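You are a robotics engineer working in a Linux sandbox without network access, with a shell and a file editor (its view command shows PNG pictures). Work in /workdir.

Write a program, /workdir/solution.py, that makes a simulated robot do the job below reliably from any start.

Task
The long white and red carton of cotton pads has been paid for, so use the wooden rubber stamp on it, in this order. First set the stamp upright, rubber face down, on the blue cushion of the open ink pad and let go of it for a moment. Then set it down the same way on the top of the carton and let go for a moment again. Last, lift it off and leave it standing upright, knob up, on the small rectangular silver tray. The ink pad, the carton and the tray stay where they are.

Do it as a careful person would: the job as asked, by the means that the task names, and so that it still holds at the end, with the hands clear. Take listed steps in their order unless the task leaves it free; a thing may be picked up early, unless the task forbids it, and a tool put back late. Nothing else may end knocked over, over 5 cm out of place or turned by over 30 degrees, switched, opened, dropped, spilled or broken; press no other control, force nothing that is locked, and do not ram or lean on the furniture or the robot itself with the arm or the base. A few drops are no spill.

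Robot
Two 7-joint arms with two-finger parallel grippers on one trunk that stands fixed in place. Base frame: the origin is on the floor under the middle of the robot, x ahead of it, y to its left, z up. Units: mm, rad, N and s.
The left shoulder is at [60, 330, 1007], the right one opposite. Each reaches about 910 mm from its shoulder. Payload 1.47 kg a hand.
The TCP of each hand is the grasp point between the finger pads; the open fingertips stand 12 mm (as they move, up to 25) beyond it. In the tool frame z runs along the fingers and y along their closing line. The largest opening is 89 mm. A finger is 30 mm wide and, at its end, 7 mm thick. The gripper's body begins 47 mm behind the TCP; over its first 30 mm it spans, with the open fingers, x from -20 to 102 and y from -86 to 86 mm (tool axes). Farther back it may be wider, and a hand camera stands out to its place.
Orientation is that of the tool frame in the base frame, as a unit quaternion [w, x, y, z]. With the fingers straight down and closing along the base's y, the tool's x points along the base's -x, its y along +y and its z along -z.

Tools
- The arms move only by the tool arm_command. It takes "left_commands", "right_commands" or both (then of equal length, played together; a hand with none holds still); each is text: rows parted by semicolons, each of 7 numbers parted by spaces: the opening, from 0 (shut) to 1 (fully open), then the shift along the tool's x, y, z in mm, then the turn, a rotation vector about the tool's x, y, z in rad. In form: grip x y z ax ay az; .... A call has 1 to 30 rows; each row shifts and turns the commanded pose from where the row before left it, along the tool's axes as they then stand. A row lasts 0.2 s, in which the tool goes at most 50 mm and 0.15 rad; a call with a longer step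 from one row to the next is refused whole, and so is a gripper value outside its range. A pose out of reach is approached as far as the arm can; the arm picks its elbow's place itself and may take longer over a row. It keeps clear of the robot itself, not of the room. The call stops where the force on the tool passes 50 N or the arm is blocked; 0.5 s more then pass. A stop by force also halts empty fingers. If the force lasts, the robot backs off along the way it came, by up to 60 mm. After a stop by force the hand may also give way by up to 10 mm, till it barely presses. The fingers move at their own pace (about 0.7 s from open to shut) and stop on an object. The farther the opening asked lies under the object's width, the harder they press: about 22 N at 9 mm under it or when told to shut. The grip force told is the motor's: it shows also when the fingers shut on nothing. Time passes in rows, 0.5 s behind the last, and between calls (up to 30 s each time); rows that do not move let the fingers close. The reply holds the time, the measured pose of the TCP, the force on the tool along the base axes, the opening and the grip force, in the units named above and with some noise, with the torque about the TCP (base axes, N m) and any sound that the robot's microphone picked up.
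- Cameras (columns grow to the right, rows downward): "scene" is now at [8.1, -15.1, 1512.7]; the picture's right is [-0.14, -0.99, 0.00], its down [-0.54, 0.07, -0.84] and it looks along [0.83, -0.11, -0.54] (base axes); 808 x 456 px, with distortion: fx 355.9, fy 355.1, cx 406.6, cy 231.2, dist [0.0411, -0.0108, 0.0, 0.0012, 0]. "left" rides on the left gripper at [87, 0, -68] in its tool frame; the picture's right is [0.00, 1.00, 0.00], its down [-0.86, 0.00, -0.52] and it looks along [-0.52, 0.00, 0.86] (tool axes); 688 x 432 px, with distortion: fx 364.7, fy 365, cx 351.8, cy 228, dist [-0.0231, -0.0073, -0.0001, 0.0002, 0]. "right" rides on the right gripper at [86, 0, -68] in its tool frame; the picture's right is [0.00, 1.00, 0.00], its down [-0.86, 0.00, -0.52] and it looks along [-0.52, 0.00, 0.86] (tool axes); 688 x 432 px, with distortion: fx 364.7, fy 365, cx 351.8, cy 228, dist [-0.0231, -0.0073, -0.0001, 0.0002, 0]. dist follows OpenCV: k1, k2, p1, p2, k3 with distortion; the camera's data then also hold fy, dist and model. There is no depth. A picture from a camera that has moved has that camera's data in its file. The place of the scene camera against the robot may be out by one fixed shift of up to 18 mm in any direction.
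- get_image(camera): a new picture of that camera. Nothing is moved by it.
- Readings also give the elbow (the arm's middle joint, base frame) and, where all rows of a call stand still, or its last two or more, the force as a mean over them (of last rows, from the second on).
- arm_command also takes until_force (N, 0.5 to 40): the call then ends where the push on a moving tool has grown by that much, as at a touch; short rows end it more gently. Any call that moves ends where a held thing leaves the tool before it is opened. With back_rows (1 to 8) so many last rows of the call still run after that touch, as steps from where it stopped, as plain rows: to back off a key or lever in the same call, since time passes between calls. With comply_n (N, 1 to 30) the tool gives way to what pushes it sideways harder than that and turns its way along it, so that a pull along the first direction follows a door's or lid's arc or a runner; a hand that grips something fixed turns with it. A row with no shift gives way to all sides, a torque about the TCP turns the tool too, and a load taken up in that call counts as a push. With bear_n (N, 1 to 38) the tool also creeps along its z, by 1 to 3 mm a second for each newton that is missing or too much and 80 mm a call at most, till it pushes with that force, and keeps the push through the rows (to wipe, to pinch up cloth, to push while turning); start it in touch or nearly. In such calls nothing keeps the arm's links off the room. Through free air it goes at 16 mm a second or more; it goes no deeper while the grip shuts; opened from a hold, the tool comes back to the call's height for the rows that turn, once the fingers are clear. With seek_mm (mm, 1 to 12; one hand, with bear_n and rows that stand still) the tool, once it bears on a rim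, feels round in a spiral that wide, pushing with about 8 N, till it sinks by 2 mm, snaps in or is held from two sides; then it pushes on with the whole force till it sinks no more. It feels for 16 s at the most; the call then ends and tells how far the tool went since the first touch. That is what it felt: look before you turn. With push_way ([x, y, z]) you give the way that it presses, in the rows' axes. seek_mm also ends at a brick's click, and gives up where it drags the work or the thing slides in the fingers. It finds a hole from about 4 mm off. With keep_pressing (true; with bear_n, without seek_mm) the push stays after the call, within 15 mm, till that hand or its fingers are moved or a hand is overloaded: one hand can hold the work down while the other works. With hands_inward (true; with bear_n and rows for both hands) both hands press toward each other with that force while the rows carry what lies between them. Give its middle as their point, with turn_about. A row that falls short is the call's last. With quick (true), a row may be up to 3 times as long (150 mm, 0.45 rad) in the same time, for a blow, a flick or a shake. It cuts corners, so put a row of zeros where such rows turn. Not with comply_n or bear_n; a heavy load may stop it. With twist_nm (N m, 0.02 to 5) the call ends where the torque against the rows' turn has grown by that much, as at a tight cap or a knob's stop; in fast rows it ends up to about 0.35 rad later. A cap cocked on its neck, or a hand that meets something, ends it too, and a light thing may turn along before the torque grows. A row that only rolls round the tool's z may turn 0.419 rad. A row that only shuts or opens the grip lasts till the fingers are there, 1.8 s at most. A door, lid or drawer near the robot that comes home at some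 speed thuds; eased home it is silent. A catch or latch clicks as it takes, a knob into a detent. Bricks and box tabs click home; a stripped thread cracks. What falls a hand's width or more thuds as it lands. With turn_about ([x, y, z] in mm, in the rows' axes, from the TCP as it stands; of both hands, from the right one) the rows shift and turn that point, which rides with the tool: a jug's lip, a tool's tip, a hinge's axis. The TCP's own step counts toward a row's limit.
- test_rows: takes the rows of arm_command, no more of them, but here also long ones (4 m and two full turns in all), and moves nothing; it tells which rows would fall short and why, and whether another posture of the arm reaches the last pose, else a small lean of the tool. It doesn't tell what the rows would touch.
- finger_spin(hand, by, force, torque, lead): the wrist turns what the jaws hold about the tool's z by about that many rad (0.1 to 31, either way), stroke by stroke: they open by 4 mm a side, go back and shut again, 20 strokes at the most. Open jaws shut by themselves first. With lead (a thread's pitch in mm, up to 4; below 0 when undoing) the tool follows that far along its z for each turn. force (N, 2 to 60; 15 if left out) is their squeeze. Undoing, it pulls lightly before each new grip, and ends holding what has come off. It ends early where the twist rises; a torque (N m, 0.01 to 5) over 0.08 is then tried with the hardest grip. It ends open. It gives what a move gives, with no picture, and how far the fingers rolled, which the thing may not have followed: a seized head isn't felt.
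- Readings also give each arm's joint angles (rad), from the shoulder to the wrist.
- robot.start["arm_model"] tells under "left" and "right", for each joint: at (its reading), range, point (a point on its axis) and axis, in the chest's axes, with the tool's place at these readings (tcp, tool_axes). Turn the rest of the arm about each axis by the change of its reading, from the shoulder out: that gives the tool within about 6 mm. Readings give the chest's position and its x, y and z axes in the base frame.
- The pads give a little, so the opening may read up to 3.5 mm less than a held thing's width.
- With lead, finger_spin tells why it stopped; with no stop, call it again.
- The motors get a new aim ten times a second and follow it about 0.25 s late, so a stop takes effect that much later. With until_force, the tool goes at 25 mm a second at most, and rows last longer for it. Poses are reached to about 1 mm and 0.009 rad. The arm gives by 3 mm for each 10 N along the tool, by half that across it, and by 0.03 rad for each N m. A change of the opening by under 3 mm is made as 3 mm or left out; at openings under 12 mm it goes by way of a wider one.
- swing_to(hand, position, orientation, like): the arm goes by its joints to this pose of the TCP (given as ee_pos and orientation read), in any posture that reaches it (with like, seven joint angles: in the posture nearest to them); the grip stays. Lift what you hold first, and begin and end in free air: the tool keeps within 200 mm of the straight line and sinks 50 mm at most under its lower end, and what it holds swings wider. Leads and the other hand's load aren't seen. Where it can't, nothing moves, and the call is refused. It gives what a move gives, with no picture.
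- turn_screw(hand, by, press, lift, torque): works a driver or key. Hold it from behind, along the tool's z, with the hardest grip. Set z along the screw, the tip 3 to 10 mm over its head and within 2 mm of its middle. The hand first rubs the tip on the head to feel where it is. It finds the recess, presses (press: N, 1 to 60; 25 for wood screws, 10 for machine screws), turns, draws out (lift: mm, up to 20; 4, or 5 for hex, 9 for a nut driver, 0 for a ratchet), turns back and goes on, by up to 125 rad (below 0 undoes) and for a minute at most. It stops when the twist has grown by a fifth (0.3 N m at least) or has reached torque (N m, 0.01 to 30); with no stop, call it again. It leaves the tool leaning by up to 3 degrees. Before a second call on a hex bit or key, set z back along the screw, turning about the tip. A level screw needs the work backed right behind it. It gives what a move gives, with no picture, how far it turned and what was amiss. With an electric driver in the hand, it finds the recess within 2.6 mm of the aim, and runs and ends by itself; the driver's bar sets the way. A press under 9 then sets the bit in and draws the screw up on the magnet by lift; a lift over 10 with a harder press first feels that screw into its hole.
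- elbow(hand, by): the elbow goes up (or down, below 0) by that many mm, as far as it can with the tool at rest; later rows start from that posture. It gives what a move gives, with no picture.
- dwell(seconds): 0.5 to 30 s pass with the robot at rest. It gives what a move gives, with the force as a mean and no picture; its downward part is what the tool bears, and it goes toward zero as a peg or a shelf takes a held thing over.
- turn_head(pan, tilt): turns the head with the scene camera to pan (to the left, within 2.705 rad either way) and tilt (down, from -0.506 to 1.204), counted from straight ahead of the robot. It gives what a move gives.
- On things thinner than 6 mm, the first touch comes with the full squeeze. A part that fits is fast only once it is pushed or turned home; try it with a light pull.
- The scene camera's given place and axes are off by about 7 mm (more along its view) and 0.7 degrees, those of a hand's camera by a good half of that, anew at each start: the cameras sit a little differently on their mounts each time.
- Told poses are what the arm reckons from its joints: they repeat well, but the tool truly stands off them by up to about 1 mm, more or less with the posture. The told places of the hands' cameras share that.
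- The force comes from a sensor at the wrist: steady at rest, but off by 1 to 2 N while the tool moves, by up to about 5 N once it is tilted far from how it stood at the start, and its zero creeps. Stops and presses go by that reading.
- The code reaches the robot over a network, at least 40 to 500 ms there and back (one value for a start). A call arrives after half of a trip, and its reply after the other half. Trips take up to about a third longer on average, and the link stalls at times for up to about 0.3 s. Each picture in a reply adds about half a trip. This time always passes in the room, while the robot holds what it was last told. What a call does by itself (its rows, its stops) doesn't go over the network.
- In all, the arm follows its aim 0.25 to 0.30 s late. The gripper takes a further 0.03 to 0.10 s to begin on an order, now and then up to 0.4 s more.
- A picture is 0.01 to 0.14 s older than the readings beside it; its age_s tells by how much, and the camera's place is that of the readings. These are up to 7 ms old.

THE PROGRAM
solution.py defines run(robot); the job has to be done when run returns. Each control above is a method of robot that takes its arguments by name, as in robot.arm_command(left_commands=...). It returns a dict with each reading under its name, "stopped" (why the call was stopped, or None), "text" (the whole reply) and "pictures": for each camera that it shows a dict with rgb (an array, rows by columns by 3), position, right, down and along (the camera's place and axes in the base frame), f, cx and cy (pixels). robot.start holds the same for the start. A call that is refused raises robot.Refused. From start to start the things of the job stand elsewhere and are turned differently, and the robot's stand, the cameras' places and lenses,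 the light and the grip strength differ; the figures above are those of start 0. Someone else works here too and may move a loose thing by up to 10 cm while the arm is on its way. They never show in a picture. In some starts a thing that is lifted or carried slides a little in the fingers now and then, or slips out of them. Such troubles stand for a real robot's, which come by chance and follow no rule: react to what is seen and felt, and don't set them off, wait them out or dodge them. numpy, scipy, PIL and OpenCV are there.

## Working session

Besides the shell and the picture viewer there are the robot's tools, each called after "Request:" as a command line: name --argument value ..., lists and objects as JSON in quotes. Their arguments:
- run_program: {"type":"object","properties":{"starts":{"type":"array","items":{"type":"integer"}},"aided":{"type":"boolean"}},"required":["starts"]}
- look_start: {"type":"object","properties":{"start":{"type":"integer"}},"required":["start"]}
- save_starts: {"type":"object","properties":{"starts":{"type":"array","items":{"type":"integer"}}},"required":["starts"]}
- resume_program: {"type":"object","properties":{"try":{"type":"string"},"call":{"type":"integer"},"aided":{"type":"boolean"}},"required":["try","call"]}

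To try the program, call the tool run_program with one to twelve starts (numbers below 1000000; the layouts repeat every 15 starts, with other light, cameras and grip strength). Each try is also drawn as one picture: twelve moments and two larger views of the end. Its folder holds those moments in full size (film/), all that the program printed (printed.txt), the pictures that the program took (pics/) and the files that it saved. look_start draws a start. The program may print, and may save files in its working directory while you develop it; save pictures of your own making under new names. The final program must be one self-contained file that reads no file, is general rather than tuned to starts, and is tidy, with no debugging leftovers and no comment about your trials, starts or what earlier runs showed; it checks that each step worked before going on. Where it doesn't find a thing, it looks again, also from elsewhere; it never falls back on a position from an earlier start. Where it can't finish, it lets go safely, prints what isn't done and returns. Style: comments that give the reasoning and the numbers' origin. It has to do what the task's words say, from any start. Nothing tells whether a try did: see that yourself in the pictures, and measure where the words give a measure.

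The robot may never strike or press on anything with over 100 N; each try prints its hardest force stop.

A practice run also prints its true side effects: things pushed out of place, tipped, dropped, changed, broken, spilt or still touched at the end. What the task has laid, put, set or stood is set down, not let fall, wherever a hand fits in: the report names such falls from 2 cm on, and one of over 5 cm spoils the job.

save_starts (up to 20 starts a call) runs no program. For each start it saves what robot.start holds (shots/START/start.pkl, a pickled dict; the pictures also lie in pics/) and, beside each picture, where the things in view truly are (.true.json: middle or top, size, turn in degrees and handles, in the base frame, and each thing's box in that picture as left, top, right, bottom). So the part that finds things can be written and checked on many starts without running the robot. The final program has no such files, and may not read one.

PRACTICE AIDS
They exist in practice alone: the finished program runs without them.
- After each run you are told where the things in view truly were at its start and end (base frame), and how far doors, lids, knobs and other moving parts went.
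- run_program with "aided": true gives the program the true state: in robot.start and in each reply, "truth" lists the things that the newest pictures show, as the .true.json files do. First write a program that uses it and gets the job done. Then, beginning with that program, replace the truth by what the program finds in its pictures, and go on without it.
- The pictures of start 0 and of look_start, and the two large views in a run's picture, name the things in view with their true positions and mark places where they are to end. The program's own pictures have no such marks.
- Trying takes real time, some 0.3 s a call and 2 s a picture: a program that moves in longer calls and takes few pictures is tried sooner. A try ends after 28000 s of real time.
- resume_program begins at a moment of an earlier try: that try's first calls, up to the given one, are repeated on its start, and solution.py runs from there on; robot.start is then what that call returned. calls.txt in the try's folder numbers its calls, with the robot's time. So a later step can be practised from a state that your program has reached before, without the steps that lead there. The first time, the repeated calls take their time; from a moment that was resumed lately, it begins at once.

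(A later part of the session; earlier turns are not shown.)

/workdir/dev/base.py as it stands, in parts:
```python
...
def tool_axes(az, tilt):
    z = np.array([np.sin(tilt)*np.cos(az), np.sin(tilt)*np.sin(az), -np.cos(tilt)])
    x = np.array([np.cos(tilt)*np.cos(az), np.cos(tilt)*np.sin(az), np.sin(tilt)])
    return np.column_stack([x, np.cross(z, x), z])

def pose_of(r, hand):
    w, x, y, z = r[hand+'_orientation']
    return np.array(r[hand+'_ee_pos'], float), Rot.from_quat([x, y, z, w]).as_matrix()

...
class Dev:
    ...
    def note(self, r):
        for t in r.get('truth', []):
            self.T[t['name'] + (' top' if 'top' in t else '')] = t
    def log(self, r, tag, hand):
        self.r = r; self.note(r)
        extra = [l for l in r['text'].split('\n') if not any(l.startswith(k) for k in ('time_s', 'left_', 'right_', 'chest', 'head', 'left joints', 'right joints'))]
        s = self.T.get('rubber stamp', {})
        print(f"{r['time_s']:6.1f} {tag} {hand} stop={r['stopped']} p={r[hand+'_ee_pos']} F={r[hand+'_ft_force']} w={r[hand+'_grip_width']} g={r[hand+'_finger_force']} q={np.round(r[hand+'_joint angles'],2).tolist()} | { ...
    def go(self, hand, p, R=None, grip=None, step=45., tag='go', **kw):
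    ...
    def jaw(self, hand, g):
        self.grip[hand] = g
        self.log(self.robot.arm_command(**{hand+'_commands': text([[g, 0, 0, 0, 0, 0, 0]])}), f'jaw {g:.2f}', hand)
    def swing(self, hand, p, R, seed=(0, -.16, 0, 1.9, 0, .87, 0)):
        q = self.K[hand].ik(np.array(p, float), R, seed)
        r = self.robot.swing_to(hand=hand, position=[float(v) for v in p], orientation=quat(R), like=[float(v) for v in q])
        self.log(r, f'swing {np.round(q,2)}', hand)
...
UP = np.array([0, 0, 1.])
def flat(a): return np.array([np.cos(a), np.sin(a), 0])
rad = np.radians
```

View /workdir/pics/m.png

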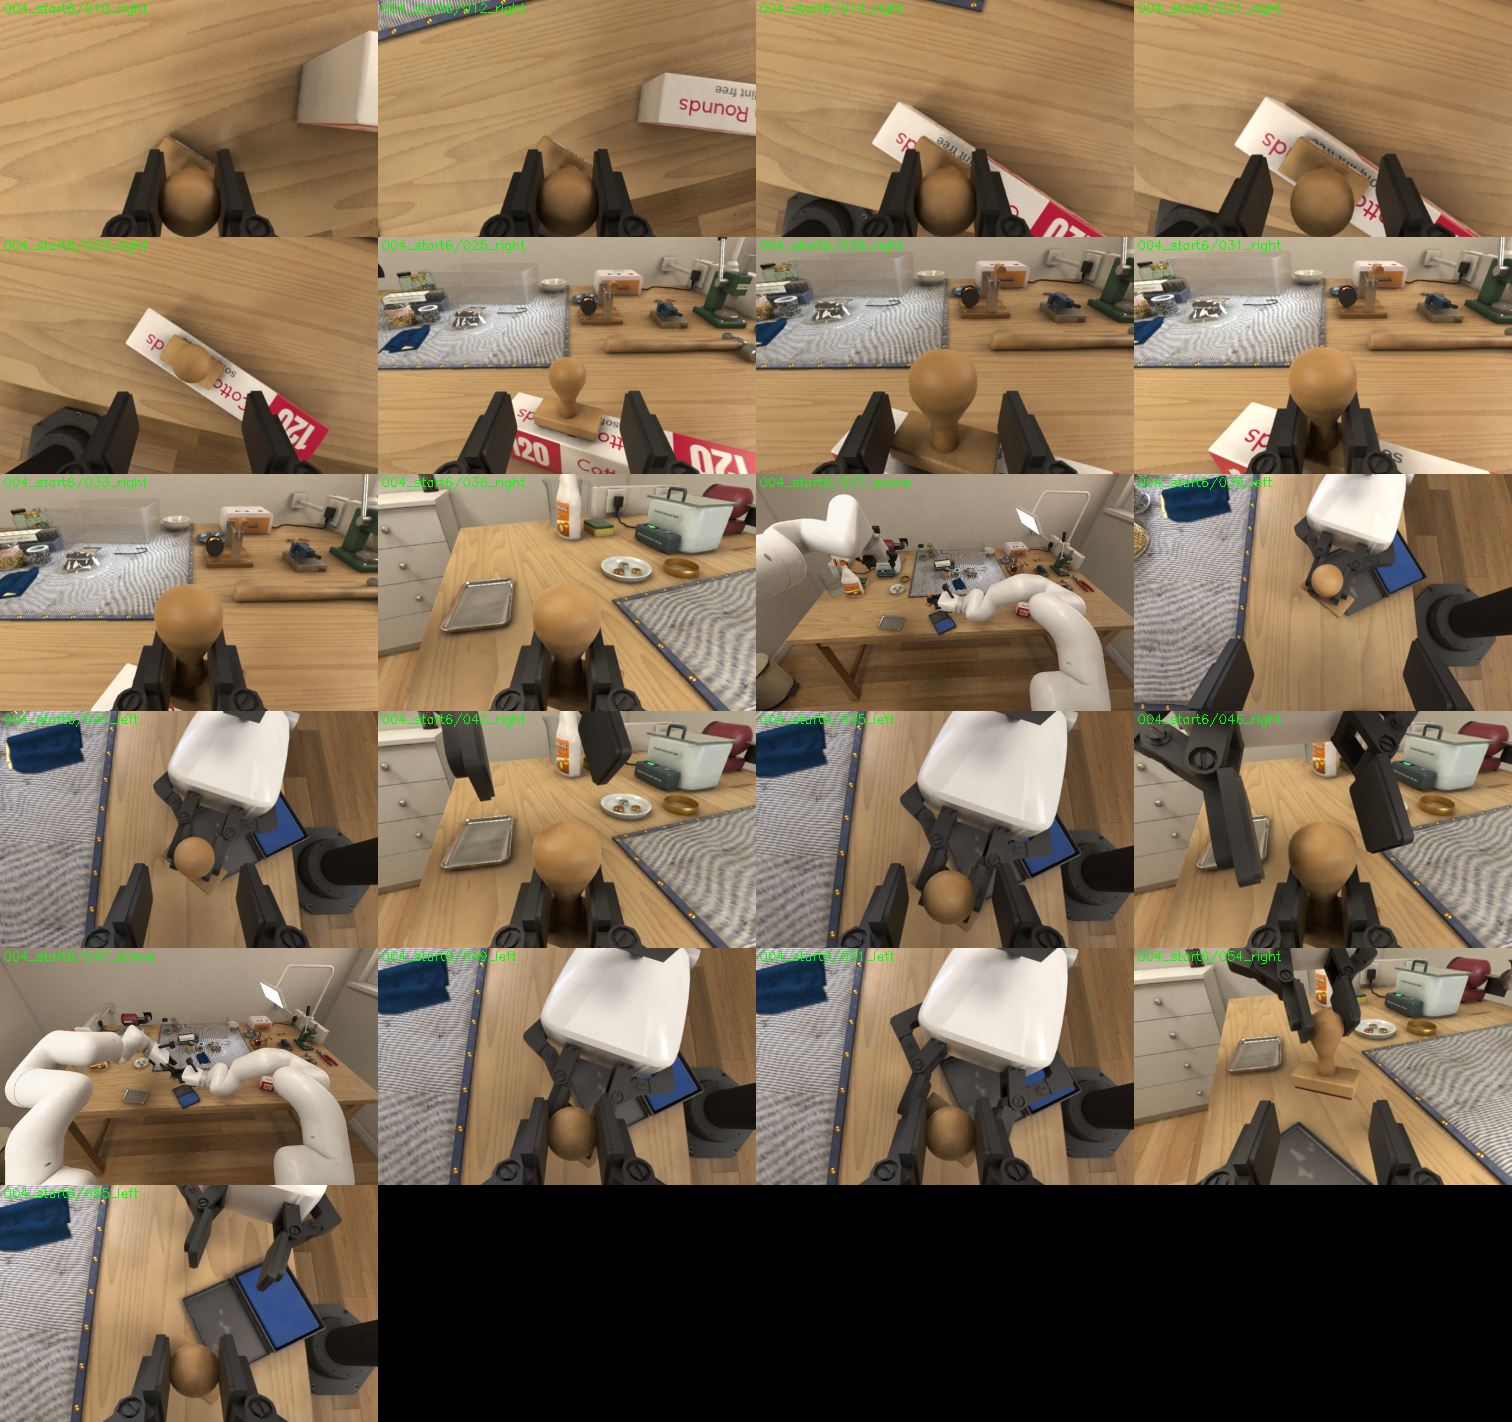

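```bash
cd /workdir; cat dev/base.py > solution.py; cat >> solution.py <<'E'

SIZE = {'pad': (96, 58, 14), 'carton': (245, 48, 62), 'tray': (118, 78, 4)}
KEY = {'pad': 'ink pad top', 'carton': 'cotton pad carton', 'tray': 'silver tray top'}
SH = {'left': np.array([60, 330, 1007.]), 'right': np.array([60, -330, 1007.])}
def wrap(a, per=2*np.pi): return (a+per/2) % per - per/2
def margin(hand, p, R):
    f = p - 247*R[:, 2] - SH[hand]; a = f @ R[:, 2]
    return 649 - np.hypot(a, np.linalg.norm(f - a*R[:, 2]) - 76)
def radial(hand, p): return np.arctan2(p[1]-SH[hand][1], p[0]-SH[hand][0])

class Aided(Dev):
    def __init__(self, robot):
        super().__init__(robot); self.meta = []
    def pic(self, cam, tag=''):
        r = self.robot.get_image(camera=cam); self.note(r)
        keep = [t for t in r['truth'] if t['name'] in ('rubber stamp', 'ink pad', 'cotton pad carton', 'silver tray')]
        self.meta.append(dict(cam=cam, tag=tag, truth=keep, width=self.r[cam+'_grip_width'] if cam != 'scene' else 0, force=self.r.get(cam+'_finger_force'),
                              pos=self.r.get(cam+'_ee_pos'), quat=self.r.get(cam+'_orientation')))
        json.dump(self.meta, open('meta.json', 'w'))
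        print('   pic', cam, tag, [(t['name'][:7], t.get('centre', t.get('top')), t['yaw'], t.get('tilt')) for t in keep if t['name'] != 'ink pad' or 'top' in t])
    def target(self, name):
        t = self.T[KEY[name]]
        p = np.array(t['top'] if 'top' in t else np.array(t['centre'])+31*UP)
        return p, rad(t['yaw'])
    def stamp(self):
        s = self.T['rubber stamp']
        return np.array(s['centre'])+23*UP, rad(s['yaw']), s['tilt']
    def plan(self, name):
        ball, yaw, _ = self.stamp(); top, tyaw = self.target(name); best = None
        for hand in SH:
            for tilt in rad([15, 22, 30, 38, 45, 52]):
                for off in ([-60, -30, 0, 30, 60] if name == 'carton' else [0]):
                    spot = top + off*flat(tyaw) + 62*UP
                    for da in rad(np.arange(-80, 81, 10)):
                        a0 = radial(hand, ball)+da
                        a1 = radial(hand, spot) + wrap(a0+tyaw-yaw-radial(hand, spot), np.pi)
                        R0, R1 = tool_axes(a0, tilt), tool_axes(a1, tilt)
                        m = min(margin(hand, ball+40*UP, R0), margin(hand, spot+40*UP, R1))
                        if m < 15: continue
                        c = da**2 + (a1-radial(hand, spot))**2 + 2*tilt + abs(off)/100 + max(0, 60-m)/30
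                        cp, cy = self.target('carton')
                        if name != 'tray':
                            for sy in (-45, 45):
                                d = ball + sy*R0[:, 1] - cp
                                c += max(0, 40-np.hypot(max(abs(d@flat(cy))-122, 0), max(abs(d@flat(cy+np.pi/2))-24, 0)))/10
                        if best is None or c < best[0]: best = (c, hand, tilt, a0, a1, off, m)
        print('plan', name, best)
        return best
    def park(self, hand):
        p, R = pose_of(self.r, hand); goal = np.array([450, 420 if hand == 'left' else -420, 1150.])
        if np.linalg.norm(p-goal) < 20: return
        if p[2] < 1050: self.go(hand, [p[0]-30, p[1], 1060])
        self.swing(hand, goal, tool_axes(0, rad(15)))
    def above(self, hand, p, R, seed=(0, -.16, 0, 1.9, 0, .87, 0)):
        p0, R0 = pose_of(self.r, hand)
        if p0[2] < p[2]-10: self.go(hand, [p0[0], p0[1], p[2]])
        self.swing(hand, p, R, seed)
    def deliver(self, hand, name, tilt, a1, off, hold):
        R1 = tool_axes(a1, tilt); p0, R0 = pose_of(self.r, hand)
        top, tyaw = self.target(name); tyaw0 = tyaw
        spot = top + off*flat(tyaw) + 62*UP - R1 @ hold
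        d = (p0-spot)*[1, 1, 0]; d /= np.linalg.norm(d)
        z = max(p0[2], spot[2]+30)
        if z > p0[2]+5: self.go(hand, [p0[0], p0[1], z], step=20)
        look = spot + 110*d; look[2] = z
        self.go(hand, look, R1, step=30); self.pic(hand, 'see '+name)
        if self.r[hand+'_grip_width'] < 22: return False
        for k in range(3):
            top, tyaw = self.target(name); R1 = tool_axes(a1+wrap(tyaw-tyaw0, np.pi), tilt)
            spot = top + off*flat(tyaw) + 62*UP - R1 @ hold
            self.go(hand, spot+30*UP, R1, step=25); self.pic(hand, 'over '+name)
            if np.linalg.norm(self.target(name)[0]-top) < 3: break
        if self.r[hand+'_grip_width'] < 22: return False
        self.go(hand, spot+8*UP, R1, step=5, until_force=3)
        r = self.go(hand, spot-8*UP, R1, step=1, until_force=3)
        self.jaw(hand, .7); self.log(self.robot.dwell(seconds=1), 'dwell', hand)
        p, R = pose_of(self.r, hand)
        self.go(hand, p - 70*R[:, 2] + 10*UP, R, step=20); self.pic(hand, 'set '+name)
        return True
    def leg(self, name):
        ball, yaw, lean = self.stamp()
        if lean > 10: print('FALLEN'); return None
        pl = self.plan(name)
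        if pl is None or (pl[2] > rad(46) and name == 'tray' and ball[2] > 900): return self.handover(name)
        _, hand, tilt, a0, a1, off, m = pl
        self.park('left' if hand == 'right' else 'right')
        R0 = tool_axes(a0, tilt)
        self.above(hand, ball - 70*R0[:, 2] + 90*UP, R0); self.pic(hand, 'high')
        if np.linalg.norm(self.stamp()[0]-ball) > 5: print('MOVED'); return False
        self.go(hand, ball - 70*R0[:, 2], R0, grip=.7); self.pic(hand, 'look')
        if np.linalg.norm(self.stamp()[0]-ball) > 5: print('MOVED'); return False
        self.go(hand, ball, R0, step=15); self.jaw(hand, .2)
        self.go(hand, ball+30*UP, R0, step=10); self.pic(hand, 'held')
        if self.r[hand+'_grip_width'] < 22: print('EMPTY'); return False
        return self.deliver(hand, name, tilt, a1, off, np.zeros(3))
    def handover(self, name):
        ball, yaw, _ = self.stamp(); foot = ball-62*UP
        A, B = 'right', 'left'; self.park(B)
        az = radial(A, ball)+rad(25); R = tool_axes(az, rad(88))
        p = foot + 34*UP - 12*R[:, 2]
        self.above(A, p - 70*R[:, 2] + 110*UP, R, (radial(A, ball)-.2, .11, .07, 2.5, 2.2, 1.14, -2.6))
        self.go(A, p - 60*R[:, 2] + 30*UP, R, grip=.7); self.pic(A, 'neck look')
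        self.go(A, p - 50*R[:, 2], R); self.go(A, p, R, step=15); self.jaw(A, 0)
        self.go(A, p + 25*UP, R, step=10); self.pic(A, 'neck held')
        R = tool_axes(rad(70), rad(88)); axis = np.array([650, 60, p[2]+25])
        self.go(A, axis - 12*R[:, 2], R, step=30); self.pic(A, 'neck shown')
        if self.r[A+'_grip_width'] < 12: print('LOST'); return False
        ball, yaw, _ = self.stamp(); R2 = tool_axes(rad(-80), rad(45))
        self.above(B, ball - 150*R2[:, 2] + 30*UP, R2)
        self.go(B, ball - 70*R2[:, 2], R2, grip=.6); self.pic(B, 'offered')
        ball, yaw, _ = self.stamp(); hold = np.array([-7, 0, 16.])
        self.go(B, ball - R2 @ hold, R2, step=8); self.jaw(B, .2); self.jaw(A, .6)
        self.go(A, axis - 110*R[:, 2], R, step=15); self.pic(A, 'given'); self.park(A)
        top, tyaw = self.target(name); self.pic(B, 'held')
        a1 = radial(B, top) + wrap(rad(-80)+tyaw-yaw-radial(B, top), np.pi)
        return self.deliver(B, name, rad(45), a1, 0, hold)

def run(robot):
    d = Aided(robot)
    R = tool_axes(0, rad(31))
    d.swing('left', [540, 260, 1150], R); d.swing('right', [540, -440, 1150], R)
    d.pic('left', 'survey'); d.pic('right', 'survey')
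    d.go('left', [650, 170, 1150]); d.go('right', [650, -350, 1150])
    d.pic('left', 'survey'); d.pic('right', 'survey')
    for name in ('pad', 'carton', 'tray'):
        for k in range(4):
            ok = d.leg(name)
            if ok is None: break
            if ok: break
            for h in SH:
                if d.r[h+'_finger_force'] > 5 or d.r[h+'_grip_width'] < 40:
                    d.jaw(h, .7); p, Rr = pose_of(d.r, h); d.go(h, p+120*UP); d.pic(h, 'lost')
        if not ok: break
    d.park('left'); d.park('right')
E
```

```text
(no output)
```

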